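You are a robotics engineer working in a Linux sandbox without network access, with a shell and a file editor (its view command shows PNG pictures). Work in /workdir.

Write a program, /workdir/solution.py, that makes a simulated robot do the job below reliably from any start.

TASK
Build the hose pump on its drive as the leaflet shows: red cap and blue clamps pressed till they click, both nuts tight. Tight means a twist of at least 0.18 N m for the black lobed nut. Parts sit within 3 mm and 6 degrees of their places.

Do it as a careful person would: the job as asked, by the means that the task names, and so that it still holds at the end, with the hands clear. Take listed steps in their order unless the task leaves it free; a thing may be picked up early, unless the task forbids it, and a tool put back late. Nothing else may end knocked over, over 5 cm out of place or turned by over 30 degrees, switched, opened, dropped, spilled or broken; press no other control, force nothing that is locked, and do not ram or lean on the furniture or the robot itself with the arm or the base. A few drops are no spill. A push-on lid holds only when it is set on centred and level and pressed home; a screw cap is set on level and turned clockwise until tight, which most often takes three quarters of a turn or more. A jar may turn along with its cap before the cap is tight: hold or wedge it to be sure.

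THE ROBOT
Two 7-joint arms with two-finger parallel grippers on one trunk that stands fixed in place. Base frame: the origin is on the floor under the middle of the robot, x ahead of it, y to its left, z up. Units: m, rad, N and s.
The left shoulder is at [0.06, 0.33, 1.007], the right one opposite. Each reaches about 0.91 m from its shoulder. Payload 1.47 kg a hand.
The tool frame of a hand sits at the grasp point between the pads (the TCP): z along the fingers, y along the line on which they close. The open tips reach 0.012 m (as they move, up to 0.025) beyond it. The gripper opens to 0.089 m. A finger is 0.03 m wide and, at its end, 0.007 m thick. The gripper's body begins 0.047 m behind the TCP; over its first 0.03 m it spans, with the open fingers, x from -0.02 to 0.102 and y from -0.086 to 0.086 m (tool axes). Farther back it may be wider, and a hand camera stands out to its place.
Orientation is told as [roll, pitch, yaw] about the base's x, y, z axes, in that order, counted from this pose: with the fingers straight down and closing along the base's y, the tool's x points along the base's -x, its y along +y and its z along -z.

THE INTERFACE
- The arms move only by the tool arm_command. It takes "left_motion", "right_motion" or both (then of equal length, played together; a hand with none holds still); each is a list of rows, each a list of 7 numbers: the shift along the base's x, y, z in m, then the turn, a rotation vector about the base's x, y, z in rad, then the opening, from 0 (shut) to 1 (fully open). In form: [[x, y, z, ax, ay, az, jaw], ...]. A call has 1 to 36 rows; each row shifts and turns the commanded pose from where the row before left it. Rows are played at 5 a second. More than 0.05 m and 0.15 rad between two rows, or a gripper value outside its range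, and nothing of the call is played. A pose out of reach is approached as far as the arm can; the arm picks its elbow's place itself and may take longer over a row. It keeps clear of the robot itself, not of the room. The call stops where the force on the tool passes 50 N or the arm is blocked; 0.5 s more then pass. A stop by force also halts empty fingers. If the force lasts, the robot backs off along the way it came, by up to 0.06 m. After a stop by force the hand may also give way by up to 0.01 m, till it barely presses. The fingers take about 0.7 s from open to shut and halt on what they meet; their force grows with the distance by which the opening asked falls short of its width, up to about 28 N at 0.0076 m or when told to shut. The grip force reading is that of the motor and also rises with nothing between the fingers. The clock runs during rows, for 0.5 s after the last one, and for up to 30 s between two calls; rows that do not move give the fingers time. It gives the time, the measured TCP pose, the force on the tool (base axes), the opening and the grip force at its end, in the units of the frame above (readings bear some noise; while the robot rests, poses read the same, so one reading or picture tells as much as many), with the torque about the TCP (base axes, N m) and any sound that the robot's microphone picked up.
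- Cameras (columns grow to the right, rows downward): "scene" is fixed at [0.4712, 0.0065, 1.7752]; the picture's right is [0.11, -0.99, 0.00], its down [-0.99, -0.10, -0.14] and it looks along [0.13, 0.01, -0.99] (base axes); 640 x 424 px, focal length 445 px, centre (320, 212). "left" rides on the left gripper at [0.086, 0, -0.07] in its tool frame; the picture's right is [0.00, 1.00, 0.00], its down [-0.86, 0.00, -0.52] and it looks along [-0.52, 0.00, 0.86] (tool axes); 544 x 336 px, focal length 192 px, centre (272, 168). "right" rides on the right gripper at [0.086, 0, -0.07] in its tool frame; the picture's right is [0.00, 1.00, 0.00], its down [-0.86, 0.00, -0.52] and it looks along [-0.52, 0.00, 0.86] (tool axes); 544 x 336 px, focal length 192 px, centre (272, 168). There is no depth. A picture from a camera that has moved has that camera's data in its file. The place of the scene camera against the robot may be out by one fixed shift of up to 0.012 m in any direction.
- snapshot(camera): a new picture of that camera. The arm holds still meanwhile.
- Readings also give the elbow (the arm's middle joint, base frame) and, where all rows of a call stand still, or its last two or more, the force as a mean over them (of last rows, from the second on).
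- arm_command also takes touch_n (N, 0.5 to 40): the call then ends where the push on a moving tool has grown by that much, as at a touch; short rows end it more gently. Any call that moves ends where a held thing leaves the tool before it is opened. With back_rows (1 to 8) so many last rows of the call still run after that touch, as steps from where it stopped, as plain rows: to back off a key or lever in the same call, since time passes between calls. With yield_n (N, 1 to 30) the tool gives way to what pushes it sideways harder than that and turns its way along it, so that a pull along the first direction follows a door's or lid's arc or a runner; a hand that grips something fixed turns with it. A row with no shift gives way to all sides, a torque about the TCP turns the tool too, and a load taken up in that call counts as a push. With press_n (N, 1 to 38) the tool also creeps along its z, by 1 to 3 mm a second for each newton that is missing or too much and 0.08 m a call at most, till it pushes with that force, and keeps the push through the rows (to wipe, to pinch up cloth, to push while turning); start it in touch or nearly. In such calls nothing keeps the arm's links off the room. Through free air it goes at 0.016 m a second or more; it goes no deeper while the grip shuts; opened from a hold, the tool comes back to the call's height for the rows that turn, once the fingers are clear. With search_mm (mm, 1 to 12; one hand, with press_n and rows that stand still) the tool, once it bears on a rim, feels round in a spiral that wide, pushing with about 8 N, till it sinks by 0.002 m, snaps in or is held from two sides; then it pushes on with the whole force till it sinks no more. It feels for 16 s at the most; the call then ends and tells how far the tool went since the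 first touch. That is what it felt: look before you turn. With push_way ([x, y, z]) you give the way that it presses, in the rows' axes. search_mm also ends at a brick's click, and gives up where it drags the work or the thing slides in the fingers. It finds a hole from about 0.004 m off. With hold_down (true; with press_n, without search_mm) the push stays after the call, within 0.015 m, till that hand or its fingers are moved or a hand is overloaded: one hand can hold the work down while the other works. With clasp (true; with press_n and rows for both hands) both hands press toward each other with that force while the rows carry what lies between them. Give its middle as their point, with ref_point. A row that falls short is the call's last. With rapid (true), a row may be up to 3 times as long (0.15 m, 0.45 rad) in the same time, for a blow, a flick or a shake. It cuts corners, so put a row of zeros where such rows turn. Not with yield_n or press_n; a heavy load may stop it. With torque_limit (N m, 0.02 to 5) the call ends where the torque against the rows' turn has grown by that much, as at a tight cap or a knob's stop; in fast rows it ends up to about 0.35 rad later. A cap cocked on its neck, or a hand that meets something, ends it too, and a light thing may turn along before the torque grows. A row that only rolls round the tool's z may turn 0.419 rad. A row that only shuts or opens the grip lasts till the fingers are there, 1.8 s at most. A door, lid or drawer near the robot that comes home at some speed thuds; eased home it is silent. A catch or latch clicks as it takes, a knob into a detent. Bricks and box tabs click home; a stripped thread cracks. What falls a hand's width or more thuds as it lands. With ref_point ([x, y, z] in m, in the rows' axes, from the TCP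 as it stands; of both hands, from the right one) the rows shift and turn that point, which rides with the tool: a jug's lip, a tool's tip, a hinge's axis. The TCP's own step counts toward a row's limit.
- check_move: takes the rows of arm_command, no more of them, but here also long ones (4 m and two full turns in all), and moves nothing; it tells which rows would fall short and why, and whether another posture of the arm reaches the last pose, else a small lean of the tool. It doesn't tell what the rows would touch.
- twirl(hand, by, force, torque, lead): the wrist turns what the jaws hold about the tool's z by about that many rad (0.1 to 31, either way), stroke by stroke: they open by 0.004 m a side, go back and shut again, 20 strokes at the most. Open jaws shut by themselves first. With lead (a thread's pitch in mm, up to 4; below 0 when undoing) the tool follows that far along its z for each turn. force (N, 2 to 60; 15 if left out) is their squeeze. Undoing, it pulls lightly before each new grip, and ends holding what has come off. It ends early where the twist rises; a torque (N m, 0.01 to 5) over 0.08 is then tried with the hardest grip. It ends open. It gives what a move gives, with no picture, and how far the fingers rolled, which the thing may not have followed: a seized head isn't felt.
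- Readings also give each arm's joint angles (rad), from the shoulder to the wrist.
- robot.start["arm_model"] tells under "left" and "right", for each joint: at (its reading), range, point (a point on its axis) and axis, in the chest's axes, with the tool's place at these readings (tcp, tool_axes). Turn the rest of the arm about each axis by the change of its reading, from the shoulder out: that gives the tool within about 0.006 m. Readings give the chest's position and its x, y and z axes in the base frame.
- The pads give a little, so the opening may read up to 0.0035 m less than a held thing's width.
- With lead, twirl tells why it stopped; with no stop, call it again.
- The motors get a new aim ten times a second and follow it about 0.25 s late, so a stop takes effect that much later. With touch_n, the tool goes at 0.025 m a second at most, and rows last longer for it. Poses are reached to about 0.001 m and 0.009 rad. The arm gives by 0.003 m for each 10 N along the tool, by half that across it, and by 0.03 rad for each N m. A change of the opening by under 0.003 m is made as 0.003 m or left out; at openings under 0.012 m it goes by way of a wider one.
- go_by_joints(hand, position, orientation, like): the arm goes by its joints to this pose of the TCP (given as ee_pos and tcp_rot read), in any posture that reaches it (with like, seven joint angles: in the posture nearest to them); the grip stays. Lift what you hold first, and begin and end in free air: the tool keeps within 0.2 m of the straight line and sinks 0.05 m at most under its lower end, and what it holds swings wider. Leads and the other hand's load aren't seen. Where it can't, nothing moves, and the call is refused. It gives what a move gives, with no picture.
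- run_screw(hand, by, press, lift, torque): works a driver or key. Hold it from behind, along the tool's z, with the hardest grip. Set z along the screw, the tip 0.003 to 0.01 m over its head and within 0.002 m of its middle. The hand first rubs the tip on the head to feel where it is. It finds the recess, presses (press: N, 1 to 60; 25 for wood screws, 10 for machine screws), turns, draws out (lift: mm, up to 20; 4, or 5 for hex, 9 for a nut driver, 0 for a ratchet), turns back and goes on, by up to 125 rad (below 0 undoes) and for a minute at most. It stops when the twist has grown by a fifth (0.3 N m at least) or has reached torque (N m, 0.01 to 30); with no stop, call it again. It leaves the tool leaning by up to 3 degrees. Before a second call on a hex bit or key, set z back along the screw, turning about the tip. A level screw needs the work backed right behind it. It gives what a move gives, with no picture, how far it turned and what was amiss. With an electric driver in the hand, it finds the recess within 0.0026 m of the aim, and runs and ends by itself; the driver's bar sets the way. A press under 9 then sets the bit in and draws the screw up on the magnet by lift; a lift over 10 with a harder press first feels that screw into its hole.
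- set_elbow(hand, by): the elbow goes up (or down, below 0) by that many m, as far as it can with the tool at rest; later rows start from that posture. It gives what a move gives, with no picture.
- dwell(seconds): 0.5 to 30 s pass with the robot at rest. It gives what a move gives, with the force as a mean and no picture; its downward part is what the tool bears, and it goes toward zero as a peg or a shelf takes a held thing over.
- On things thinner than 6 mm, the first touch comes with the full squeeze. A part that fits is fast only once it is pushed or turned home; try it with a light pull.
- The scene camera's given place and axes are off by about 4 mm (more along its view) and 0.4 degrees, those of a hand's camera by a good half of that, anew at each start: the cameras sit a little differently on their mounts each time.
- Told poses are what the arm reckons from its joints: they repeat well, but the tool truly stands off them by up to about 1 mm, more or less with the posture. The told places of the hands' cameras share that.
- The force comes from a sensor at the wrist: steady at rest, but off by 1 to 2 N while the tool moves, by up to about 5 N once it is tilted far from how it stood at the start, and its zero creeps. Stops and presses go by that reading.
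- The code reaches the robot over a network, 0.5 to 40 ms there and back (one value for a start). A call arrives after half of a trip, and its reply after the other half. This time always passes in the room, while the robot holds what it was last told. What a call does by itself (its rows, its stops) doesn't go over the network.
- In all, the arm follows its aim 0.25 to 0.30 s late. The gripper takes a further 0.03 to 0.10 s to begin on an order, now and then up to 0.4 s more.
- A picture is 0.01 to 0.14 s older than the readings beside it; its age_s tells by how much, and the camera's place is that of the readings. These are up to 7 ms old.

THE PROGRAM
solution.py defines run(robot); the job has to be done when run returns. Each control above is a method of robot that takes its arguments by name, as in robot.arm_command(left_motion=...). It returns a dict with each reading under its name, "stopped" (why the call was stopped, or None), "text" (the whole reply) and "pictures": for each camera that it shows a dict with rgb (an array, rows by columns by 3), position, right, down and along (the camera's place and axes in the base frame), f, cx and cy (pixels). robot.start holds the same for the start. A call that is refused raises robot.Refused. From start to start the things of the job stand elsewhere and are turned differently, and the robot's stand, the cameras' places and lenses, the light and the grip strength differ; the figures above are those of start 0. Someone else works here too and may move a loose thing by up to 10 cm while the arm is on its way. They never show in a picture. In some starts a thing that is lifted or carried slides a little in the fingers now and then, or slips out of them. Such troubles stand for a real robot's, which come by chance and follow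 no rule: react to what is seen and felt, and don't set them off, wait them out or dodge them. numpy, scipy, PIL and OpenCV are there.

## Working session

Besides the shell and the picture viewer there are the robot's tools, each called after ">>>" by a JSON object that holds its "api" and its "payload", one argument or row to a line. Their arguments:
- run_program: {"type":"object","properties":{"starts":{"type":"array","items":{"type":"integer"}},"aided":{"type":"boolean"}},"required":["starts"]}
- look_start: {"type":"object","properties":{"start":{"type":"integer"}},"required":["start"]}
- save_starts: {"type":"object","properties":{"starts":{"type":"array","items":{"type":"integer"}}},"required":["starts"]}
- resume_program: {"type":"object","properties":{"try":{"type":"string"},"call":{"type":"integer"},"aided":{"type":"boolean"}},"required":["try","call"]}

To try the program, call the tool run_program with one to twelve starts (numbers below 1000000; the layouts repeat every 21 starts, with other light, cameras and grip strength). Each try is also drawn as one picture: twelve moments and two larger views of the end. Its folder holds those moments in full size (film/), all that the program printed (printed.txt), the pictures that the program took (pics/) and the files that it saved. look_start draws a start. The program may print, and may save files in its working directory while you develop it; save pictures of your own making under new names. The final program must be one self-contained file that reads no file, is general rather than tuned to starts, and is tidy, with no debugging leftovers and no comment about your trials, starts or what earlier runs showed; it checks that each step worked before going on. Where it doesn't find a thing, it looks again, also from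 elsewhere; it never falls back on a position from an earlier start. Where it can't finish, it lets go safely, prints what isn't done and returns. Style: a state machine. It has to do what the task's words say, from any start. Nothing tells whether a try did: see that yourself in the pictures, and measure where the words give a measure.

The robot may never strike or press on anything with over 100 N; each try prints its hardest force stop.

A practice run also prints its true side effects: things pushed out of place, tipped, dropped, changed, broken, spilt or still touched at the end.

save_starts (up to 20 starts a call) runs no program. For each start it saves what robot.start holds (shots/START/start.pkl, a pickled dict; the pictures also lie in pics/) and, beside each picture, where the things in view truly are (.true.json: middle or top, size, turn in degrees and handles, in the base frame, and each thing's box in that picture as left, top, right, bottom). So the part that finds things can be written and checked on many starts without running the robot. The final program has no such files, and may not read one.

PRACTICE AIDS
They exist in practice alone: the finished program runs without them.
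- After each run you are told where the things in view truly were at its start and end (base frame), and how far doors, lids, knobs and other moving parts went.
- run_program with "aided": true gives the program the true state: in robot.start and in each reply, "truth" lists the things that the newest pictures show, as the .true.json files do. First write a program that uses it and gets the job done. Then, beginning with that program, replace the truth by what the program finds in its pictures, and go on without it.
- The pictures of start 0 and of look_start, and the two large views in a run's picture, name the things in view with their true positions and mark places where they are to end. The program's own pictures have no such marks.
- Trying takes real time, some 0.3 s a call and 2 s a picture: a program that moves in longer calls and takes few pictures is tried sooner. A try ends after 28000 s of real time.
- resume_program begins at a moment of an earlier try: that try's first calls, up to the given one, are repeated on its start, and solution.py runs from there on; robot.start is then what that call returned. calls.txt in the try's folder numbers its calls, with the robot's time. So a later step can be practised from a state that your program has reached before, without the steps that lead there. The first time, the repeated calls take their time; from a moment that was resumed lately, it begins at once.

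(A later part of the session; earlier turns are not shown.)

View /workdir/start0/pics/000_scene.png

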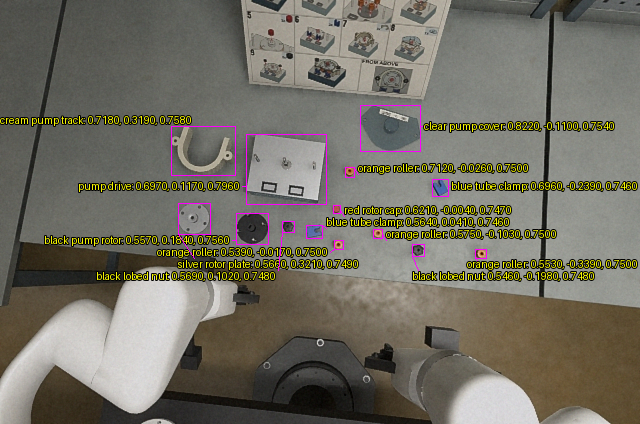

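```bash
cd /workdir; grep -v "hold \|drive (" runs/014_start10/printed.txt | cut -c1-260 | tail -75; echo ------; grep -v "hold \|drive (" runs/016_start10/printed.txt | cut -c1-300 | tail -30; cat tmp/x1.py
```

```text
      off seat [[-0.3 -0.4 12.8] [-0.01  0.54 -0.32]]
   [318] 588s l 15 {'touch_n': 5} p=[715.6 140.5 839.5] F=[-0.4 -0.1  0.9] w=23.9 stopped in row 15 (left hand): the force on the tool changed by as much as was asked; the commanded pose now lies on the row's line, as far along as the tool got
      off seat [[ 0.5 -0.3  2.1] [-0.01  0.54 -0.32]]
      off seat [[ 0.5 -0.3  2.1] [-0.01  0.54 -0.32]]
#55 call 318 t=588 press 
   [322] 594s l 8 {'touch_n': 3} p=[715.7 140.5 856.4] F=[-0.2 -0.2  0.1] w=0.0 stopped in row 7 (left hand): the force on the tool changed by as much as was asked; the commanded pose now lies on the row's line, as far along as the tool got
   [323] 598s l 15 {'press_n': 36} p=[716.1 140.1 855. ] F=[-17.7   5.6  36.5] w=0.0 heard: snap
#56 call 323 t=598 let_go 
#58 call 325 t=600 approach clamp (546.0 226.6 740.0 y-42.2) left tilt 30 twist 60 -> (490.0 240.0 740.0 y-30.0)
      refine (543.7 223.4 739.8 y-42.9) 0.38 [[-0.26  0.1  -0.21] [-0.   -0.    1.28]]
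#59 call 330 t=611 grasp 
   [332] 614s l 5 {'touch_n': 6} p=[540.4 220.1 771.3] F=[ 0.4 -0.9 -0.8] w=40.0 
#60 call 335 t=617 set_down 
   [339] 628s l 12 {'touch_n': 3} p=[488.5 236.1 771.3] F=[ 0.2 -1.  -0.4] w=23.9 stopped in row 11 (left hand): the force on the tool changed by as much as was asked; the commanded pose now lies on the row's line, as far along as the tool got
#62 call 341 t=631 approach clamp (490.4 240.0 740.0 y-30.0) left tilt 60 twist -110 -> (487.0 234.8 756.5 y150.0)
      refine (491.2 243.3 738.8 y-30.0) 0.67 [[ 0.1   0.85 -1.17] [ 0.   -0.    0.49]]
#64 call 347 t=646 approach clamp (491.2 243.3 738.8 y-30.0) left tilt 0 twist 71 -> (490.0 240.0 740.0 y-30.0)
      refine (491.5 241.4 741.1 y-29.9) 0.74 [[0.79 1.41 2.24] [-0.   -0.   -0.21]]
#65 call 351 t=656 grasp 
   [353] 659s l 5 {'touch_n': 6} p=[491.3 241.6 767.3] F=[-0.2 -0.5  0. ] w=40.5 
#66 call 356 t=662 set_down 
   [360] 670s l 12 {'touch_n': 3} p=[490.8 240.  767.4] F=[-0.5 -0.6  0.7] w=23.9 stopped in row 11 (left hand): the force on the tool changed by as much as was asked; the commanded pose now lies on the row's line, as far along as the tool got
#68 call 362 t=673 approach clamp (490.6 240.1 740.0 y-30.0) left tilt 60 twist -110 -> (487.0 234.8 756.5 y150.0)
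      refine (490.3 241.5 738.4 y-29.9) 0.68 [[-0.13  0.28 -1.59] [ 0.   -0.    0.54]]
#70 call 368 t=687 approach clamp (490.3 241.5 738.4 y-29.9) left tilt 0 twist 72 -> (490.0 240.0 740.0 y-30.0)
      refine (490.7 240.1 741.0 y-30.0) 0.74 [[0.84 1.52 2.58] [ 0.   -0.    0.18]]
#71 call 372 t=697 grasp 
   [374] 700s l 5 {'touch_n': 6} p=[490.4 239.6 767.1] F=[-0.5 -0.5  0. ] w=40.5 
#72 call 377 t=703 set_down 
   [381] 710s l 12 {'touch_n': 3} p=[490.3 239.4 767.1] F=[-0.5 -0.6  0.7] w=23.9 stopped in row 11 (left hand): the force on the tool changed by as much as was asked; the commanded pose now lies on the row's line, as far along as the tool got
#74 call 383 t=713 approach clamp (490.4 239.8 740.0 y-30.0) left tilt 60 twist -110 -> (487.0 234.8 756.5 y150.0)
      refine (490.6 241.8 739.0 y-30.0) 0.71 [[-0.44 -0.66 -1.04] [ 0.   -0.    0.39]]
#75 call 389 t=728 grasp 
   [391] 731s l 5 {'touch_n': 6} p=[499.8 257.3 766.3] F=[-1.2  0.4  2.1] w=40.5 
#76 call 394 t=734 set_down 
   [399] 750s l 12 {'touch_n': 3} p=[501.9 258.8 775.8] F=[-0.8 -0.1  1.3] w=23.9 stopped in row 10 (left hand): the force on the tool changed by as much as was asked; the commanded pose now lies on the row's line, as far along as the tool got
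#78 call 401 t=753 approach clamp (488.1 235.1 756.5 y150.0) left tilt 0 twist -18 -> seat
      refine (487.9 234.5 757.4 y149.2) 0.68 [[ 0.81 -0.46  0.9 ] [-0.    0.   -0.25]]
#79 call 405 t=759 grasp 
   [407] 763s l 7 {'touch_n': 6} p=[491.1 239.7 779.4] F=[-0.6 -0.7  0.2] w=28.1 
#80 call 410 t=766 align 
#81 call 419 t=777 insert 
      off seat [[ 0.07 -0.11 12.8 ] [-0.3   0.01 -0.18]]
   [420] 779s l 15 {'touch_n': 5} p=[657.3 130.  844.5] F=[-0.9 -0.8 -0.1] w=12.0 stopped in row 10 (left hand): the force on the tool changed by as much as was asked; the commanded pose now lies on the row's line, as far along as the tool got
      off seat [[ 0.17 -0.01  7.2 ] [-0.3   0.01 -0.18]]
   [421] 782s l 5 {'press_n': 12, 'search_mm': 3} p=[656.4 129.8 838.6] F=[-1.  -0.9  1.4] w=12.0 the left tool went since the first touch: [-0.0007, -0.0001, -0.0059] | stopped in row 5 (left hand): it sank and bears again, or is held from two sides; the comm
      off seat [[-0.73 -0.21  1.3 ] [-0.46  0.21  0.4 ]]
#82 call 421 t=782 press 
   [425] 788s l 8 {'touch_n': 3} p=[657.2 129.5 856.9] F=[-0.4 -0.8  0.9] w=0.0 stopped in row 7 (left hand): the force on the tool changed by as much as was asked; the commanded pose now lies on the row's line, as far along as the tool got
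   [426] 792s l 15 {'press_n': 36} p=[658.6 128.7 855.5] F=[-15.8   4.3  36.3] w=0.0 heard: snap
#83 call 426 t=792 let_go 
#85 call 428 t=794 approach track (709.8 382.2 740.0 y101.4) left tilt 0 twist 2 -> seat
      refine (703.0 384.3 741.6 y102.2) 0.70 [[-2.56  1.19  1.62] [ 0.  0. -3.]]
#86 call 432 t=800 grasp 
   [434] 804s l 6 {'touch_n': 6} p=[722.  437.4 786.5] F=[-0.4 -0.7  0.1] w=28.1 
#87 call 437 t=807 align 
#88 call 446 t=818 insert 
      off seat [[ 0.02 -0.24 55.35] [0.07 0.05 0.07]]
   [447] 824s l 29 {'touch_n': 5} p=[728.  170.6 844.1] F=[ 0.6 -0.8  0.8] w=12.0 stopped in row 29 (left hand): the force on the tool changed by as much as was asked; the commanded pose now lies on the row's line, as far along as the tool got
      off seat [[ 0.22 -0.34  0.55] [ 0.04  0.22 -0.22]]
      off seat [[ 0.22 -0.34  0.55] [ 0.04  0.22 -0.22]]
#89 call 447 t=824 let_go 
#91 call 450 t=827 approach cover (696.9 -37.9 740.0 y109.5) left tilt 10 twist 5 -> (637.2 -38.0 740.0 y105.0)
      refine (694.7 -32.5 742.8 y110.6) 0.62 [[0.34 0.23 2.8 ] [ 0.   -0.    0.22]]
#92 call 455 t=836 grasp 
   [457] 840s l 7 {'touch_n': 6} p=[694.1 -32.3 777.6] F=[ 0.1 -0.9  0.1] w=47.6 
Setback: the fingers missed the cover.
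#93 call 458 t=841 recover 
#94 call 459 t=843 survey 
   [461] 852s l go_by_joints  p=[ 196.6  706.2 1006.7] F=[-0.3 -0.7 -0.7] w=34.7 
Setback: no way to fetch the cover.
#96 call 462 t=852 recover 
#97 call 462 t=852 survey 
Setback: no way to fetch the cover.
calls 463 sim 852.1 real 584
------
start turn 0.0 T [100. 130.  10.] F [-1.4  0.1  1.8] w 25.3 g 28.0 []
0 turn 0.2 T [ 80. 180. 180.] F [-1.3 -0.1  1.8] w 25.3 g 27.6 []
1 turn 1.1 T [ 80.  80. 260.] F [-1.8 -0.2  1.9] w 25.3 g 27.9 []
2 turn 1.9 T [ 60. -20. 240.] F [-2.   0.   1.6] w 25.3 g 28.1 []
3 turn 3.1 T [  0.  30. 310.] F [ 0.6 -0.8  0.3] w 25.3 g 28.0 []
4 turn 3.7 T [ 80.  30. 300.] F [ 1.2 -1.1  0.2] w 25.3 g 27.8 []
5 turn 4.4 T [ 30.  70. 350.] F [ 1.  -0.9  0.3] w 25.5 g 28.0 []
6 turn 5.6 T [ -10. -260.  250.] F [-2.4  0.4  1.5] w 25.5 g 27.9 []
7 turn 6.2 T [ -10. -250.  260.] F [ 0.7 -0.7  0.6] w 25.5 g 27.9 []
8 turn 7.0 T [   0. -330.  230.] F [ 0.4 -0.8  0.7] w 25.5 g 28.3 []
9 turn 8.3 T [  40. -250.  260.] F [ 0.7 -0.9  0.4] w 25.5 g 27.9 []
10 turn 12.8 T [ -40. -370.  190.] F [-0.5  0.1  0.3] w 26.0 g 28.0 []
11 turn 17.4 T [  40. -370.  150.] F [-0.1 -0.5  0.3] w 26.0 g 27.8 []
12 turn 21.9 T [  70. -350.   90.] F [-0.8 -0.5  0.5] w 25.5 g 27.9 []
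13 turn 26.8 T [ 80. 120.  50.] F [0.3 0.3 0.8] w 25.5 g 28.2 []
14 turn 31.2 T [120.  80. 170.] F [ 1.  -0.8  0.5] w 25.3 g 28.4 []
15 turn 35.3 T [  40. -150.  290.] F [-1.   0.9  1.6] w 25.3 g 27.9 []
16 turn 40.1 T [170.  60. 300.] F [-2.2 -0.4  2.1] w 25.5 g 27.8 []
17 turn 44.8 T [   0. -270.  250.] F [-0.6  0.2  0.2] w 26.0 g 27.7 []
18 turn 49.5 T [180.  50. 170.] F [ 1.1 -1.4  0.6] w 26.0 g 28.3 []
19 turn 54.1 T [   0. -370.   60.] F [ 0.9 -0.4  0.3] w 25.5 g 27.5 []
20 turn 58.9 T [210.  60.  70.] F [ 0.2 -0.4  0.6] w 25.3 g 28.0 []
21 turn 63.1 T [ -30. -290.  130.] F [ 0.4 -1.2  0.7] w 24.8 g 27.8 []
22 turn 67.5 T [ -90. -140.  390.] F [1.9 0.7 0.5] w 25.3 g 28.0 []
23 turn 72.1 T [ 50. -30. 130.] F [0.7 1.  0.5] w 25.5 g 28.3 []
24 turn 76.9 T [250.  50. 130.] F [-1.9 -2.   0.5] w 26.0 g 28.0 []
25 turn 81.7 T [330. -30. 100.] F [ 0.9 -1.   0.6] w 26.0 g 27.9 []
calls 569 sim 1293.5 real 150
_ld=Job.locate_drive
def ld(self,views):
    _ld(self,views); b=self.bench; d=b.drive; o=b.solids(without=d)
    singles=[fit([v],*d.solid,slack(4,4,2,.2,.2,4),o,(1.5,1,1,1))[0] for v in views[-3:]]
    print('      drive',show(d.pose),f'{d.score:.2f} lean {d.pose.lean/DEG:.2f} singles',*[(s.t-d.pose.t)*1000 for s in singles], 'rotor '+show(b.built[STEPS[0]]) if STEPS[0] in b.built else '')
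Job.locate_drive=ld
_rf=Job.refine
def rf(self,arm,views,thing,lean=0.0):
    c=arm.calibrated; p=thing.pose; r=_rf(self,arm,views,thing,lean)
    if thing.kind is not DRIVE: print('      refine',show(thing.pose),f'{thing.score:.2f}',delta(p,thing.pose))
    if arm.calibrated and not c: print('      mount',delta(Pose(),arm.mount))
    return r
Job.refine=rf
_ch=Job.check_hold
def ch(self,views):
    g=self.plan.grip; h=g.held
    out=[]
    for v in ([self.first_hold] if isinstance(self.first_hold,View) else [])+[g.arm.own_view(v) for v in views]:
        p,s=fit([v],g.kind.prisms,h,slack(2,1,2,1,3,3)); out.append(delta(h,p)+f'{s:.2f}')
    _ch(self,views)
    print('      hold',*out)
Job.check_hold=ch
_h=Job.height
def hh(self):
    h=_h(self); t=self.plan.grip.tool_at(self.bench.seat(self.step,self.plan.seat)); print('      off seat',delta(t,self.left.pose)); return h
Job.height=hh
```

```bash
cd /workdir; python -c "
import json;d=json.load(open('shots/0/pics/000_scene.true.json'));print(d.keys());[print(t) for t in d['things'][:20]]"; cut -c1-260 runs/017_start10/printed.txt | tail -14;  cut -c1-300 runs/018_start10/printed.txt | tail -14; head -20 runs/015_start10/calls.txt; python tmp/t5.py 0 1 2 3 4 5 6 7 8 9 10 11 12 13 14 15 16 17 18 19
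```

```text
dict_keys(['time_s', 'things'])
{'name': 'pump drive', 'centre': [0.697, 0.117, 0.796], 'size': [0.16, 0.132, 0.113], 'yaw': -92.0, 'tilt': 0, 'foot_top_z': [0.74, 0.853], 'box': [246, 134, 326, 204]}
{'name': 'cream pump track', 'centre': [0.718, 0.319, 0.758], 'size': [0.148, 0.095, 0.036], 'yaw': 80.0, 'tilt': 0, 'foot_top_z': [0.74, 0.776], 'box': [171, 126, 235, 175]}
{'name': 'black pump rotor', 'centre': [0.557, 0.184, 0.756], 'size': [0.072, 0.072, 0.033], 'yaw': -24.0, 'tilt': 0, 'foot_top_z': [0.74, 0.773], 'box': [236, 213, 268, 244]}
{'name': 'orange roller', 'centre': [0.712, -0.026, 0.75], 'size': [0.02, 0.019, 0.02], 'yaw': -21.0, 'tilt': 0, 'foot_top_z': [0.74, 0.76], 'box': [345, 167, 354, 177]}
{'name': 'orange roller', 'centre': [0.575, -0.103, 0.75], 'size': [0.02, 0.019, 0.02], 'yaw': 171.0, 'tilt': 0, 'foot_top_z': [0.74, 0.76], 'box': [373, 229, 382, 238]}
{'name': 'orange roller', 'centre': [0.553, -0.339, 0.75], 'size': [0.02, 0.019, 0.02], 'yaw': 89.0, 'tilt': 0, 'foot_top_z': [0.74, 0.76], 'box': [475, 249, 486, 258]}
{'name': 'orange roller', 'centre': [0.539, -0.017, 0.75], 'size': [0.02, 0.019, 0.02], 'yaw': 14.0, 'tilt': 0, 'foot_top_z': [0.74, 0.76], 'box': [334, 240, 343, 249]}
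{'name': 'silver rotor plate', 'centre': [0.566, 0.321, 0.749], 'size': [0.072, 0.072, 0.017], 'yaw': -64.0, 'tilt': 0, 'foot_top_z': [0.74, 0.757], 'box': [178, 203, 210, 234]}
{'name': 'clear pump cover', 'centre': [0.822, -0.11, 0.754], 'size': [0.148, 0.095, 0.029], 'yaw': 78.0, 'tilt': 0, 'foot_top_z': [0.74, 0.769], 'box': [360, 105, 420, 151]}
{'name': 'blue tube clamp', 'centre': [0.696, -0.239, 0.746], 'size': [0.024, 0.012, 0.033], 'yaw': 123.0, 'tilt': 90, 'foot_top_z': [0.74, 0.752], 'box': [432, 179, 448, 196]}
{'name': 'black lobed nut', 'centre': [0.546, -0.198, 0.748], 'size': [0.026, 0.026, 0.017], 'yaw': -66.0, 'tilt': 0, 'foot_top_z': [0.74, 0.757], 'box': [412, 244, 424, 256]}
{'name': 'blue tube clamp', 'centre': [0.564, 0.041, 0.746], 'size': [0.024, 0.012, 0.033], 'yaw': 18.0, 'tilt': 90, 'foot_top_z': [0.74, 0.752], 'box': [306, 225, 322, 238]}
{'name': 'black lobed nut', 'centre': [0.569, 0.102, 0.748], 'size': [0.026, 0.026, 0.017], 'yaw': 102.0, 'tilt': 0, 'foot_top_z': [0.74, 0.757], 'box': [282, 221, 294, 232]}
{'name': 'red rotor cap', 'centre': [0.621, -0.004, 0.747], 'size': [0.017, 0.017, 0.014], 'yaw': -52.0, 'tilt': 0, 'foot_top_z': [0.74, 0.754], 'box': [333, 205, 340, 213]}
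[([0.612, 0.176, 0.848], -68.0), ([0.735, 0.202, 0.848], -138.0)]
   [543] 1307s l twirl {'hand': 'left', 'by': 3, 'force': 15, 'torque': 0.45, 'lead': 1.5} p=[612.7 176.5 866.9] F=[-0.5 -0.5  0.2] Tz=0.00 w=38.4 fingers rolled: 3.002 | strokes: 5
None 
[([0.612, 0.176, 0.848], -71.0), ([0.735, 0.202, 0.848], -138.0)]
   [545] 1330s l twirl {'hand': 'left', 'by': 3, 'force': 15, 'torque': 0.6, 'lead': 1.5} p=[613.1 177.1 867.2] F=[-0.7 -0.4  0.5] Tz=0.01 w=38.9 fingers rolled: 3.002 | strokes: 3
None 
[([0.612, 0.176, 0.848], -72.0), ([0.735, 0.202, 0.848], -138.0)]
   [547] 1354s l twirl {'hand': 'left', 'by': 3, 'force': 15, 'torque': 0.9, 'lead': 1.5} p=[611.8 176.9 866.4] F=[-0.8 -0.3  0.2] Tz=0.00 w=39.1 fingers rolled: 3.002 | strokes: 3
None 
[([0.612, 0.176, 0.848], -73.0), ([0.735, 0.202, 0.848], -138.0)]
   [549] 1376s l twirl {'hand': 'left', 'by': 3, 'force': 15, 'torque': 1.5, 'lead': 1.5} p=[612.2 177.2 866. ] F=[-0.8 -0.3  0.2] Tz=0.01 w=38.0 fingers rolled: 3.002 | strokes: 3
None 
[([0.612, 0.177, 0.848], -74.0), ([0.735, 0.202, 0.848], -138.0)]
calls 550 sim 1375.9 real 319
5 [674.2 190.2 882.1] F [-2.7 -0.2 10.1] lean 179.54 [] None
6 [674.2 190.2 882.1] F [-3.   1.  12.8] lean 179.47 [] None
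7 [674.1 190.2 882. ] F [-1.5  0.1 13.6] lean 179.30 [] None
8 [674.1 190.2 882. ] F [-2.3  0.5 14.9] lean 179.30 [] None
9 [674.1 190.2 882. ] F [-3.   1.1 16.4] lean 179.19 [] None
10 [674.  190.4 882.1] F [-2.6  0.2 18.7] lean 179.02 [] None
11 [674.  190.4 882.1] F [-3.4  0.3 20.1] lean 179.02 [] None
up [670.5 191.3 886.2] F [ 0.3 -0.2  0.4] lean 179.82 [] None
   [223] 371s l 10 {'touch_n': 3} p=[670.6 191.1 882.5] F=[-0.1 -0.2  0.6] Tz=0.00 w=0.0 TOUCH 5
touch [670.6 191.1 882.5] F [-0.1 -0.2  0.6] lean 179.82 [] None
   [224] 375s l 15 {'press_n': 30, 'yield_n': 4} p=[670.1 191.2 880.9] F=[-3.4  1.2 29.3] Tz=0.00 w=0.0 heard: snap
yield [670.1 191.2 880.9] F [-3.4  1.2 29.3] lean 178.16 ['heard: snap'] snap
after [670.1 191.2 880.9] F [-3.6  1.2 29.1] lean 178.16 [] None
calls 225 sim 375.6 real 52
1 3.8 s go_by_joints
2 7.3 s go_by_joints
3 7.4 s snapshot
4 23.5 s arm_command
5 23.5 s snapshot
6 26.3 s arm_command
7 26.3 s snapshot
8 28.3 s arm_command
9 28.3 s snapshot
10 32.2 s arm_command
11 32.2 s snapshot
12 34.2 s arm_command
13 34.2 s snapshot
14 36.3 s arm_command
15 38.5 s arm_command
16 39.6 s arm_command
17 39.6 s snapshot
18 41.4 s arm_command
19 46.6 s arm_command
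20 46.6 s snapshot
0 2 0.2 drag[-2  1] t0 roller:R10 roller:R0 clamp:R60 clamp:R0:R60 track:L0 cover:R30 nut:R30 nut:R0
1 2 0.3 drag[-3  2] t0 roller:R0 roller:L20 roller:R0 roller:R10 cap:R0 clamp:R0:R60 clamp:R0:R60 cover:R38 nut:R0 nut:R0
2 1 0.1 drag[-4  6] t0 clamp:R60 clamp:L0:L60 cover:R38 nut:R0
3 1 0.2 rotor:FAIL roller:L10 roller:R0 clamp:R60 clamp:R60 cover:R10 nut:R0
4 1 0.2 drag[-3  1] t0 roller:L20 roller:R0 cap:R20 clamp:L60 clamp:L60 cover:R20 nut:R45
5 2 0.2 clear-nut drag[-2  2] t0 roller:R0 roller:R10 cap:R0 clamp:R60 clamp:R60 cover:R20 nut:R0
6 2 0.2 clear-nut drag[-6  0] t10 roller:L10 clamp:R38:R60 clamp:R30:L60 track:L45 cover:R0
7 2 0.2 clear-rotor drag[-7  0] t0 roller:R30 roller:R0 clamp:R60 clamp:R0:R60 cover:R0 nut:R0 nut:R20
8 2 0.3 drag[-3  2] t0 roller:R38 roller:R0 cap:R30 clamp:L0:R60 clamp:L20:R60
9 2 0.2 drag[-3  4] t0 roller:L30 cap:R10 clamp:L0:R60 clamp:R0:R60 cover:R0 nut:R0
10 1 0.2 roller:R0 clamp:L0:R60 clamp:L0:L60 cover:R0
11 1 0.2 drag[-6  2] t0 cap:R0 clamp:L0:L60 clamp:R0:R60 track:L0 nut:R0 nut:R0
12 1 0.1 clear-clamp clear-clamp drag[-9  0] t0 clamp:L60 clamp:R60 cover:R20 nut:R0
13 2 0.2 clear-roller clear-roller clear-clamp drag[-20   6] t38 roller:R0 roller:R0 cap:R0 clamp:L60 clamp:L60 cover:R30 nut:R0 nut:R0
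14 1 0.2 roller:R10 clamp:L0:L60 clamp:R0:L60 track:L45 cover:R38
15 2 0.2 roller:R0 roller:FAIL clamp:L0:L60 clamp:L0:R60 cover:L30 nut:L45
16 2 0.2 clear-roller drag[-12   0] t10 roller:R0 cap:R0 clamp:L60 clamp:R0:R60 cover:R20 nut:R38 nut:R0
17 1 0.1 drag[-3  5] t0 cap:L30 clamp:L60 clamp:R0:L60 cover:R10 nut:R0
18 2 0.2 clear-rotor drag[-3  2] t0 roller:R0 roller:R0 cap:L30 clamp:R10:R60 clamp:R0:R60 cover:R20 nut:R0
19 1 0.2 drag[-6  0] t0 roller:R0 cap:R30 clamp:R0:R60 clamp:R0:R60 cover:R0 nut:R0
```

```bash
cd /workdir; python tmp/build.py --stop "job.drive_placed" --verbose
```

```text
1418 lines
```

>>> {"api": "run_program", "payload": {
  "starts": [13,16],
  "aided": true
}}

```text
start 13: the program ran to its end; ended at 160 s after 77 calls; force stops 1, the hardest at 50 N; side effects: wp drive is still touched; picture: runs/019_start13/film.png
truly, at the start (base frame, m): pump drive middle [0.834, 0.061, 0.796], turned -9.0 degrees; cream pump track middle [0.766, 0.33, 0.758], turned -27.0 degrees; black pump rotor middle [0.597, 0.293, 0.756], turned 53.0 degrees; orange roller middle [0.741, 0.172, 0.75], turned -93.0 degrees; orange roller middle [0.672, 0.12, 0.75], turned 110.0 degrees; orange roller middle [0.645, -0.207, 0.75], turned -162.0 degrees; orange roller middle [0.735, -0.343, 0.75], turned 114.0 degrees; silver rotor plate middle [0.664, 0.478, 0.749], turned 93.0 degrees; clear pump cover middle [0.84, -0.147, 0.754], turned -142.0 degrees; blue tube clamp middle [0.671, -0.029, 0.746], turned -66.0 degrees; black lobed nut middle [0.672, -0.327, 0.748], turned 151.0 degrees; blue tube clamp middle [0.605, 0.147, 0.746], turned -171.0 degrees; black lobed nut middle [0.729, -0.27, 0.748], turned 175.0 degrees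; red rotor cap middle [0.654, -0.08, 0.747], turned 129.0 degrees
truly, at the end (base frame, m): pump drive middle [0.785, 0.069, 0.796], turned -8.0 degrees; cream pump track middle [0.766, 0.33, 0.758], turned -27.0 degrees; black pump rotor middle [0.597, 0.293, 0.756], turned 53.0 degrees; orange roller middle [0.741, 0.172, 0.75], turned -93.0 degrees; orange roller middle [0.645, -0.207, 0.75], turned -162.0 degrees; orange roller middle [0.735, -0.343, 0.75], turned 114.0 degrees; silver rotor plate middle [0.664, 0.478, 0.749], turned 93.0 degrees; clear pump cover middle [0.84, -0.147, 0.754], turned -142.0 degrees; blue tube clamp middle [0.671, -0.029, 0.746], turned -66.0 degrees; black lobed nut middle [0.672, -0.327, 0.748], turned 151.0 degrees; blue tube clamp middle [0.561, -0.06, 0.746], turned 150.0 degrees; black lobed nut middle [0.729, -0.27, 0.748], turned 175.0 degrees; red rotor cap middle [0.654, -0.08, 0.747], turned 129.0 degrees; pump leaflet middle [1.068, 0.182, 0.873], turned -90.0 degrees
ops so far: 1, the hardest at 50 N | stopped in row 5 (left hand): the force on the tool passed its limit at 50 N (the readings are from after the stop); the commanded pose is now the measured one
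Setback: the left arm was stopped: stopped in row 5 (left hand): the force on the tool passed its limit at 50 N (the readings are from after the stop); the commanded pose is now the measured one.
#23 call 58 t=121 recover 
   [59] 123s l 6 {} p=[740.6 172.1 853.8] F=[ 0.1  0.2 -0.3] Tz=0.01 w=36.0 stops so far: 1, the hardest at 50 N
#24 call 59 t=123 survey 
   [60] 129s l 31 {} p=[ 195.6  705.8 1007. ] F=[0.1 0.3 0. ] Tz=0.02 w=36.0 stops so far: 1, the hardest at 50 N
#26 call 61 t=129 place_drive 
#27 call 61 t=129 approach roller (742.5 172.8 741.7 y-10.7) left tilt 0 twist -13 -> (720.0 240.0 740.0 y15.0)
   [62] 135s l 26 {} p=[741.3 171.8 821.7] F=[-0.3  0.2  0.1] Tz=0.03 w=36.0 stops so far: 1, the hardest at 50 N
   [64] 137s l 7 {} p=[741.4 172.3 822.4] F=[-0.1  0.1  0. ] Tz=0.03 w=36.0 stops so far: 1, the hardest at 50 N
#28 call 65 t=137 grasp 
   [66] 139s l 5 {} p=[743.7 173.  813.1] F=[-10.7   7.   29.5] Tz=-0.30 w=36.7 stops so far: 1, the hardest at 50 N
   [67] 140s l 11 {'touch_n': 6} p=[745.2 173.1 812.2] F=[-0.2  0.4  0.4] Tz=0.02 w=36.0 stops so far: 1, the hardest at 50 N | TOUCH 3
Setback: the fingers met something at the roller.
#29 call 67 t=140 recover 
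   [68] 142s l 6 {} p=[744.9 172.9 851.9] F=[ 0.   0.  -0.2] Tz=0.02 w=36.0 stops so far: 1, the hardest at 50 N
#30 call 68 t=142 survey 
   [69] 148s l 27 {} p=[ 195.4  706.7 1006.9] F=[ 0.2  0.2 -0.3] Tz=0.02 w=36.0 stops so far: 1, the hardest at 50 N
   [70] 149s l go_by_joints  p=[ 196.9  705.8 1006.5] F=[ 0.5  0.5 -0.3] Tz=0.02 w=36.0 stops so far: 1, the hardest at 50 N
#32 call 71 t=149 place_drive 
#33 call 71 t=149 approach roller (742.5 172.9 741.7 y-12.9) left tilt 0 twist -15 -> (720.0 240.0 740.0 y15.0)
   [72] 155s l 25 {} p=[742.2 173.1 821.7] F=[0.  0.2 0. ] Tz=0.02 w=36.0 stops so far: 1, the hardest at 50 N
   [74] 157s l 7 {} p=[742.1 172.8 822.1] F=[-0.1  0.1  0.1] Tz=0.03 w=36.0 stops so far: 1, the hardest at 50 N
#34 call 75 t=157 grasp 
   [76] 159s l 5 {} p=[742.1 173.2 812.8] F=[-12.8   8.1  29.9] Tz=-0.41 w=36.7 stops so far: 1, the hardest at 50 N
   [77] 160s l 11 {'touch_n': 6} p=[743.2 173.5 811.4] F=[0.4 1.3 0.5] Tz=-0.01 w=36.0 stops so far: 1, the hardest at 50 N | TOUCH 3
Setback: the fingers met something at the roller.
calls 77 sim 159.9 real 118

start 16: the program ran to its end; ended at 143 s after 70 calls; force stops 0; side effects: none; picture: runs/019_start16/film.png
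truly, at the start (base frame, m): pump drive middle [0.714, 0.028, 0.796], turned -5.0 degrees; cream pump track middle [0.701, 0.22, 0.758], turned 157.0 degrees; black pump rotor middle [0.477, 0.265, 0.756], turned -120.0 degrees; orange roller middle [0.577, 0.191, 0.75], turned 120.0 degrees; orange roller middle [0.57, 0.128, 0.75], turned -10.0 degrees; orange roller middle [0.541, 0.011, 0.75], turned 52.0 degrees; orange roller middle [0.591, -0.346, 0.75], turned 89.0 degrees; silver rotor plate middle [0.534, 0.42, 0.749], turned -135.0 degrees; clear pump cover middle [0.79, -0.129, 0.754], turned 161.0 degrees; blue tube clamp middle [0.637, -0.244, 0.746], turned -88.0 degrees; black lobed nut middle [0.485, 0.073, 0.748], turned 51.0 degrees; blue tube clamp middle [0.673, -0.349, 0.746], turned 62.0 degrees; black lobed nut middle [0.727, -0.246, 0.748], turned -68.0 degrees; red rotor cap middle [0.491, -0.305, 0.747], turned -27.0 degrees
truly, at the end (base frame, m): pump drive middle [0.614, 0.043, 0.796], turned -2.0 degrees; cream pump track middle [0.701, 0.22, 0.758], turned 157.0 degrees; black pump rotor middle [0.477, 0.265, 0.756], turned -120.0 degrees; orange roller middle [0.577, 0.191, 0.75], turned 120.0 degrees; orange roller middle [0.57, 0.128, 0.75], turned -10.0 degrees; orange roller middle [0.451, -0.06, 0.75], turned 53.0 degrees; orange roller middle [0.591, -0.346, 0.75], turned 89.0 degrees; silver rotor plate middle [0.534, 0.42, 0.749], turned -135.0 degrees; clear pump cover middle [0.79, -0.129, 0.754], turned 161.0 degrees; blue tube clamp middle [0.637, -0.244, 0.746], turned -88.0 degrees; black lobed nut middle [0.485, 0.073, 0.748], turned 51.0 degrees; blue tube clamp middle [0.673, -0.349, 0.746], turned 62.0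 degrees; black lobed nut middle [0.727, -0.246, 0.748], turned -68.0 degrees; red rotor cap middle [0.491, -0.305, 0.747], turned -27.0 degrees; pump leaflet middle [0.973, 0.222, 0.873], turned -99.0 degrees
 pose is now the measured one
Setback: the part slipped out of the fingers.
#15 call 37 t=79 recover 
   [38] 81s l 6 {} p=[627.   41.2 872.7] F=[0.3 0.  0. ] Tz=0.00 w=0.0 
#16 call 38 t=81 survey 
   [39] 87s l 29 {} p=[ 197.3  705.6 1005.9] F=[0.1 0.2 0. ] Tz=0.01 w=0.0 
   [40] 89s l go_by_joints  p=[ 196.8  706.1 1007.1] F=[-0.2  0.3  0.1] Tz=0.01 w=0.0 
#18 call 41 t=89 place_drive 
#19 call 41 t=89 approach drive (713.6 32.1 741.4 y-4.6) left tilt 10 twist 20 -> (603.6 42.1 741.4 y-4.6)
   [42] 95s l 28 {} p=[711.7  32.  902.9] F=[ 0.   0.  -0.1] Tz=0.00 w=23.9 
   [43] 97s l 7 {} p=[711.5  32.1 902.5] F=[-0.1  0.1  0.2] Tz=0.00 w=23.9 
   [45] 99s l 7 {} p=[711.9  32.3 903.2] F=[ 0.   0.1 -0.2] Tz=-0.01 w=23.9 
#20 call 46 t=99 grasp 
   [47] 102s l 8 {} p=[662.9  41.6 885.5] F=[ 0.1 -0.1  0.1] Tz=0.00 w=23.9 
   [48] 105s l 14 {'touch_n': 6} p=[662.6  41.2 832.7] F=[-0.1 -0.2  0.2] Tz=0.01 w=23.9 
   [49] 106s l 2 {} p=[662.5  41.6 832.6] F=[-0.2  0.8  0.3] Tz=-0.01 w=8.0 
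#21 call 49 t=106 drag 
   [50] 110s l 16 {} p=[608.1  46.1 830.1] F=[10.7  1.4  0. ] Tz=0.08 w=8.0 
   [51] 112s l 2 {} p=[608.1  46.1 830.1] F=[ 0.2  0.  -0.1] Tz=0.00 w=23.7 
   [52] 114s l 6 {} p=[602.8  41.8 892.2] F=[ 0.   0.  -0.1] Tz=-0.01 w=23.7 
#22 call 52 t=114 measure_drive 
   [53] 118s l 20 {} p=[610.2  46.2 915.1] F=[-0.4  0.3  0.2] Tz=0.01 w=88.3 
   [55] 120s l 7 {} p=[610.3  45.7 915.5] F=[-0.1  0.2  0.1] Tz=0.00 w=88.3 
#23 call 56 t=120 place_drive 
#24 call 56 t=120 approach drive (624.2 45.4 741.5 y-2.8) left tilt 0 twist 24 -> (604.2 45.4 741.5 y-2.8)
   [57] 124s l 14 {} p=[623.8  45.8 879.8] F=[-0.2 -0.1  0.2] Tz=0.00 w=23.7 
   [59] 126s l 7 {} p=[623.8  46.  879.4] F=[-0.3  0.2  0.1] Tz=0.00 w=23.7 
#25 call 60 t=126 grasp 
   [61] 127s l 3 {} p=[624.2  45.4 884.6] F=[0.  0.2 0.2] Tz=0.00 w=23.7 
   [62] 130s l 14 {'touch_n': 6} p=[623.8  45.  829.3] F=[-0.2  0.1  0.1] Tz=0.00 w=23.7 
   [63] 132s l 2 {} p=[623.9  45.2 829.5] F=[-0.2  1.1  0.6] Tz=0.01 w=8.0 
#26 call 63 t=132 drag 
   [64] 134s l 7 {} p=[609.2  47.9 828.5] F=[10.7 -0.7  0.1] Tz=0.02 w=8.0 
   [65] 135s l 2 {} p=[609.3  47.9 828.5] F=[ 0.2 -0.4  0. ] Tz=0.00 w=23.7 
   [66] 137s l 7 {} p=[604.1  45.3 889.7] F=[-0.2  0.2  0. ] Tz=0.00 w=23.7 
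#27 call 66 t=137 measure_drive 
   [67] 141s l 16 {} p=[610.3  47.6 915. ] F=[-0.2 -0.1  0. ] Tz=0.00 w=88.8 
   [69] 143s l 7 {} p=[610.1  47.5 914.7] F=[-0.3 -0.1  0.1] Tz=0.00 w=88.8 
#28 call 70 t=143 place_drive 
calls 70 sim 142.9 real 105
```

```bash
cd /workdir; cut -c1-230 runs/019_start13/printed.txt | head -75; echo; cut -c1-230 runs/019_start16/printed.txt | head -45
```

```text
#0 call 0 t=0 survey 
   [1] 4s l go_by_joints  p=[ 196.3  705.7 1006.9] F=[ 0.1  0.2 -0.4] Tz=0.01 w=88.9 
   [2] 7s r go_by_joints  p=[ 196.1 -705.6 1007. ] F=[ 0.5  0.3 -0.6] Tz=0.00 w=88.9 
#2 call 3 t=7 measure_drive 
   [4] 23s l 28 {} p=[718.7 105.8 915.4] F=[ 0.2  0.  -0.2] Tz=0.01 w=88.9 
   [6] 26s l 11 {} p=[718.8 106.1 915.3] F=[ 0.7  0.  -0.6] Tz=0.01 w=88.9 
   [8] 28s l 7 {} p=[718.9 105.  914.7] F=[-0.3 -0.1 -0.4] Tz=0.02 w=88.9 
#3 call 9 t=28 place_drive 
#4 call 9 t=28 approach clamp (605.0 147.3 740.0 y9.2) left tilt 0 twist 28 -> (560.0 -60.0 739.8 y-30.0)
   [10] 32s l 16 {} p=[605.1 147.2 815.9] F=[ 0.2  0.1 -0.4] Tz=0.02 w=48.6 
   [12] 34s l 7 {} p=[604.7 148.2 815.5] F=[-0.3  0.1 -0.3] Tz=0.02 w=48.6 
#5 call 13 t=34 grasp 
   [14] 36s l 5 {} p=[603.5 146.3 783.8] F=[-0.1  0.2 -0.1] Tz=0.02 w=48.6 
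   [15] 38s l 5 {'touch_n': 6} p=[603.8 146.4 766.5] F=[ 0.3 -0.1 -0.4] Tz=0.02 w=48.6 
   [16] 39s l 2 {} p=[603.8 146.4 767.8] F=[ 0.3 -0.2 -0.2] Tz=0.02 w=32.9 
   [18] 41s l 6 {} p=[603.7 146.9 797.3] F=[ 0.2  0.  -0.2] Tz=0.02 w=32.9 
#6 call 18 t=41 set_down 
   [19] 45s l 18 {} p=[560.9 -60.7 797. ] F=[-0.3  0.  -0.4] Tz=0.03 w=32.9 
   [21] 47s l 6 {} p=[560.5 -59.8 775.4] F=[ 0.  -0.2 -0.6] Tz=0.02 w=32.9 
   [22] 49s l 12 {'touch_n': 3} p=[560.2 -59.9 767.9] F=[ 0.  -0.2  0.3] Tz=0.02 w=32.9 TOUCH 11
   [23] 50s l 2 {} p=[560.2 -59.9 767.8] F=[ 0.  -0.2  0. ] Tz=0.02 w=49.3 
   [24] 52s l 6 {} p=[559.9 -59.9 817.6] F=[ 0.  -0.1 -0.1] Tz=0.02 w=49.3 
#8 call 24 t=52 place_drive 
#9 call 24 t=52 approach roller (671.7 119.7 740.0 y0.0) left tilt 0 twist 19 -> (570.0 410.0 740.0 y-0.0)
   [25] 57s l 21 {} p=[672.2 119.4 820.1] F=[ 0.   0.  -0.1] Tz=0.02 w=36.0 
   [27] 59s l 7 {} p=[671.9 119.8 820.3] F=[-0.3  0.1 -0.4] Tz=0.01 w=36.0 
#10 call 28 t=59 grasp 
   [29] 61s l 5 {} p=[672.  119.4 790.8] F=[-0.2  0.  -0.1] Tz=0.01 w=36.0 
   [30] 62s l 5 {'touch_n': 6} p=[672.  119.7 771.4] F=[-0.2 -0.1 -0.5] Tz=0.02 w=36.0 
   [31] 64s l 2 {} p=[671.8 119.8 771.5] F=[-0.4  0.1 -0.4] Tz=0.01 w=19.2 
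   [33] 66s l 6 {} p=[671.6 119.9 801.6] F=[-0.3  0.1 -0.3] Tz=0.01 w=19.2 
#11 call 33 t=66 set_down 
   [34] 70s l 20 {} p=[570.1 409.7 799.6] F=[ 0.1  0.3 -0.3] Tz=0.01 w=19.2 
   [36] 72s l 6 {} p=[571.  409.4 778.1] F=[-0.1  0.1 -0.4] Tz=0.01 w=19.2 
   [37] 74s l 12 {'touch_n': 3} p=[571.3 409.4 771.4] F=[-0.2  0.   0.2] Tz=0.02 w=19.2 TOUCH 10
   [38] 76s l 2 {} p=[571.3 409.4 771.4] F=[-0.2  0.1 -0.1] Tz=0.02 w=35.3 
   [39] 77s l 6 {} p=[570.8 409.5 821.9] F=[-0.1 -0.2  0. ] Tz=0.01 w=35.3 
#13 call 39 t=77 place_drive 
#14 call 39 t=77 approach drive (835.3 64.9 741.0 y-8.7) left tilt 38 twist 10 -> (625.3 94.9 741.0 y-8.7)
   [40] 83s l 25 {} p=[830.1  65.9 903.4] F=[-0.3  0.6 -0.1] Tz=-0.02 w=24.5 
   [41] 85s l 7 {} p=[829.8  65.9 903.5] F=[-0.3  0.7  0. ] Tz=-0.04 w=24.5 
   [43] 87s l 7 {} p=[829.9  65.7 903.6] F=[-0.4  0.6 -0.2] Tz=-0.04 w=24.5 
#15 call 44 t=87 grasp 
   [45] 89s l 7 {} p=[827.5  64.6 886.3] F=[-0.4  0.6  0.1] Tz=-0.04 w=24.5 
   [46] 92s l 14 {'touch_n': 6} p=[827.2  65.1 833.2] F=[-0.3  0.7  0.1] Tz=-0.04 w=24.5 
   [47] 94s l 2 {} p=[827.3  65.6 833.3] F=[0.  1.9 0.9] Tz=-0.06 w=8.0 
#16 call 47 t=94 drag 
   [48] 98s l 36 {} p=[747.6  76.2 834. ] F=[ 1.4  0.5 -0.1] Tz=-0.04 w=0.0 stopped in row 19 (left hand): the held thing left the tool; the commanded pose is now the measured one
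Setback: the part slipped out of the fingers.
#17 call 48 t=98 recover 
   [49] 100s l 6 {} p=[747.7  76.1 874.2] F=[-0.5  0.7  0.1] Tz=-0.04 w=0.0 
#18 call 49 t=100 survey 
   [50] 107s l 32 {} p=[ 195.7  706.4 1006.6] F=[-0.3 -0.2 -0.1] Tz=0.02 w=0.0 
   [51] 109s l go_by_joints  p=[ 197.   705.8 1007.3] F=[-0.1  0.1 -0.1] Tz=0.02 w=0.0 
#20 call 52 t=109 place_drive 
#21 call 52 t=109 approach roller (743.3 172.9 740.0 y-5.8) left tilt 10 twist -8 -> (720.0 240.0 740.0 y15.0)
   [53] 115s l 29 {} p=[741.2 172.3 822.3] F=[ 0.   0.5 -0.2] Tz=0.01 w=36.0 
   [54] 117s l 7 {} p=[740.7 172.5 822. ] F=[ 0.2  0.6 -0.1] Tz=0.00 w=36.0 
   [56] 119s l 7 {} p=[741.2 172.8 822.5] F=[-0.1  0.3 -0.4] Tz=0.01 w=36.0 
#22 call 57 t=119 grasp 
   [58] 121s l 7 {} p=[739.8 172.3 814. ] F=[ 0.1 -0.3  0.4] Tz=0.01 w=36.0 stops so far: 1, the hardest at 50 N | stopped in row 5 (left hand): the force on the tool passed its limit at 50 N (the readings are from after the stop)
Setback: the left arm was stopped: stopped in row 5 (left hand): the force on the tool passed its limit at 50 N (the readings are from after the stop); the commanded pose is now the measured one.
#23 call 58 t=121 recover 
   [59] 123s l 6 {} p=[740.6 172.1 853.8] F=[ 0.1  0.2 -0.3] Tz=0.01 w=36.0 stops so far: 1, the hardest at 50 N
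#24 call 59 t=123 survey 
   [60] 129s l 31 {} p=[ 195.6  705.8 1007. ] F=[0.1 0.3 0. ] Tz=0.02 w=36.0 stops so far: 1, the hardest at 50 N
#26 call 61 t=129 place_drive 
#27 call 61 t=129 approach roller (742.5 172.8 741.7 y-10.7) left tilt 0 twist -13 -> (720.0 240.0 740.0 y15.0)
   [62] 135s l 26 {} p=[741.3 171.8 821.7] F=[-0.3  0.2  0.1] Tz=0.03 w=36.0 stops so far: 1, the hardest at 50 N
   [64] 137s l 7 {} p=[741.4 172.3 822.4] F=[-0.1  0.1  0. ] Tz=0.03 w=36.0 stops so far: 1, the hardest at 50 N
#28 call 65 t=137 grasp 
   [66] 139s l 5 {} p=[743.7 173.  813.1] F=[-10.7   7.   29.5] Tz=-0.30 w=36.7 stops so far: 1, the hardest at 50 N
   [67] 140s l 11 {'touch_n': 6} p=[745.2 173.1 812.2] F=[-0.2  0.4  0.4] Tz=0.02 w=36.0 stops so far: 1, the hardest at 50 N | TOUCH 3
Setback: the fingers met something at the roller.
#29 call 67 t=140 recover 

#0 call 0 t=0 survey 
   [1] 4s l go_by_joints  p=[ 196.9  706.1 1007. ] F=[ 0.5  0.2 -0.1] Tz=0.02 w=88.8 
   [2] 7s r go_by_joints  p=[ 196.6 -705.8 1006.5] F=[-0.1 -0.2 -0.2] Tz=0.01 w=88.8 
#2 call 3 t=7 measure_drive 
   [4] 23s l 28 {} p=[695.6  48.3 914.7] F=[0.  0.2 0.2] Tz=0.00 w=88.8 
   [6] 26s l 11 {} p=[696.3  48.  915.1] F=[0.  0.  0.1] Tz=0.00 w=88.8 
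   [8] 28s l 7 {} p=[696.   47.9 915.4] F=[0.  0.  0.1] Tz=0.00 w=88.8 
#3 call 9 t=28 place_drive 
#4 call 9 t=28 approach roller (546.8 15.6 740.0 y3.0) left tilt 0 twist 6 -> (450.0 -60.0 740.0 y-0.0)
   [10] 33s l 20 {} p=[547.   16.  819.6] F=[-0.2  0.2  0. ] Tz=0.00 w=36.0 
   [12] 35s l 7 {} p=[547.4  15.3 820.3] F=[ 0.2  0.  -0.1] Tz=0.00 w=36.0 
#6 call 13 t=35 place_drive 
#7 call 13 t=35 approach roller (538.9 11.4 740.0 y-0.8) left tilt 0 twist 3 -> (450.0 -60.0 740.0 y-0.0)
   [14] 41s l 25 {} p=[538.9  11.7 818.8] F=[-0.2  0.1 -0.1] Tz=0.00 w=36.0 
   [16] 43s l 7 {} p=[538.8  11.6 819.3] F=[ 0.   0.2 -0.1] Tz=0.00 w=36.0 
#8 call 17 t=43 grasp 
   [18] 44s l 5 {} p=[540.3  10.3 792.2] F=[0.  0.2 0.1] Tz=0.01 w=36.0 
   [19] 46s l 5 {'touch_n': 6} p=[540.3  10.9 772.4] F=[ 0.  -0.1 -0.1] Tz=0.00 w=36.0 
   [20] 47s l 2 {} p=[540.4  10.8 772.6] F=[ 0.3 -0.1  0.3] Tz=0.00 w=19.6 
   [22] 49s l 6 {} p=[540.2  10.8 802.4] F=[-0.2  0.2 -0.1] Tz=-0.01 w=19.6 
#9 call 22 t=49 set_down 
   [23] 53s l 16 {} p=[449.9 -59.7 800.1] F=[-0.2  0.1  0.1] Tz=0.01 w=19.6 
   [25] 54s l 6 {} p=[450.4 -60.6 778.9] F=[-0.4  0.   0.1] Tz=0.01 w=19.6 
   [26] 57s l 12 {'touch_n': 3} p=[451.  -60.4 772.6] F=[-0.1  0.3  0.8] Tz=0.01 w=19.6 TOUCH 9
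   [27] 58s l 2 {} p=[451.  -60.3 772.6] F=[0.  0.2 0.3] Tz=0.00 w=35.6 
   [28] 60s l 6 {} p=[450.5 -60.4 823.1] F=[0.  0.3 0.1] Tz=0.00 w=35.6 
#11 call 28 t=60 place_drive 
#12 call 28 t=60 approach drive (714.1 32.1 741.3 y-4.5) left tilt 10 twist 20 -> (604.1 42.1 741.3 y-4.5)
   [29] 65s l 20 {} p=[712.8  32.4 901.4] F=[ 0.4 -0.1 -0.1] Tz=0.00 w=23.7 
   [30] 67s l 7 {} p=[713.2  32.  902.1] F=[ 0.4 -0.2  0.2] Tz=0.01 w=23.7 
   [32] 69s l 7 {} p=[713.1  32.5 902. ] F=[ 0.1  0.  -0.1] Tz=0.00 w=23.7 
#13 call 33 t=69 grasp 
   [34] 70s l 5 {} p=[712.6  32.4 885.7] F=[ 0.   0.2 -0.1] Tz=-0.01 w=23.7 
   [35] 74s l 14 {'touch_n': 6} p=[712.6  31.8 832.1] F=[0.1 0.3 0.1] Tz=-0.01 w=23.7 
   [36] 75s l 2 {} p=[712.5  32.1 832.1] F=[0.1 0.6 0.2] Tz=-0.02 w=8.0 
#14 call 36 t=75 drag 
   [37] 79s l 25 {} p=[627.2  41.7 832.3] F=[ 0.2  0.3 -0.2] Tz=0.00 w=0.0 stopped in row 19 (left hand): the held thing left the tool; the commanded pose is now the measured one
Setback: the part slipped out of the fingers.
#15 call 37 t=79 recover 
   [38] 81s l 6 {} p=[627.   41.2 872.7] F=[0.3 0.  0. ] Tz=0.00 w=0.0 
#16 call 38 t=81 survey 
   [39] 87s l 29 {} p=[ 197.3  705.6 1005.9] F=[0.1 0.2 0. ] Tz=0.01 w=0.0 
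   [40] 89s l go_by_joints  p=[ 196.8  706.1 1007.1] F=[-0.2  0.3  0.1] Tz=0.01 w=0.0 
#18 call 41 t=89 place_drive 
#19 call 41 t=89 approach drive (713.6 32.1 741.4 y-4.6) left tilt 10 twist 20 -> (603.6 42.1 741.4 y-4.6)
```

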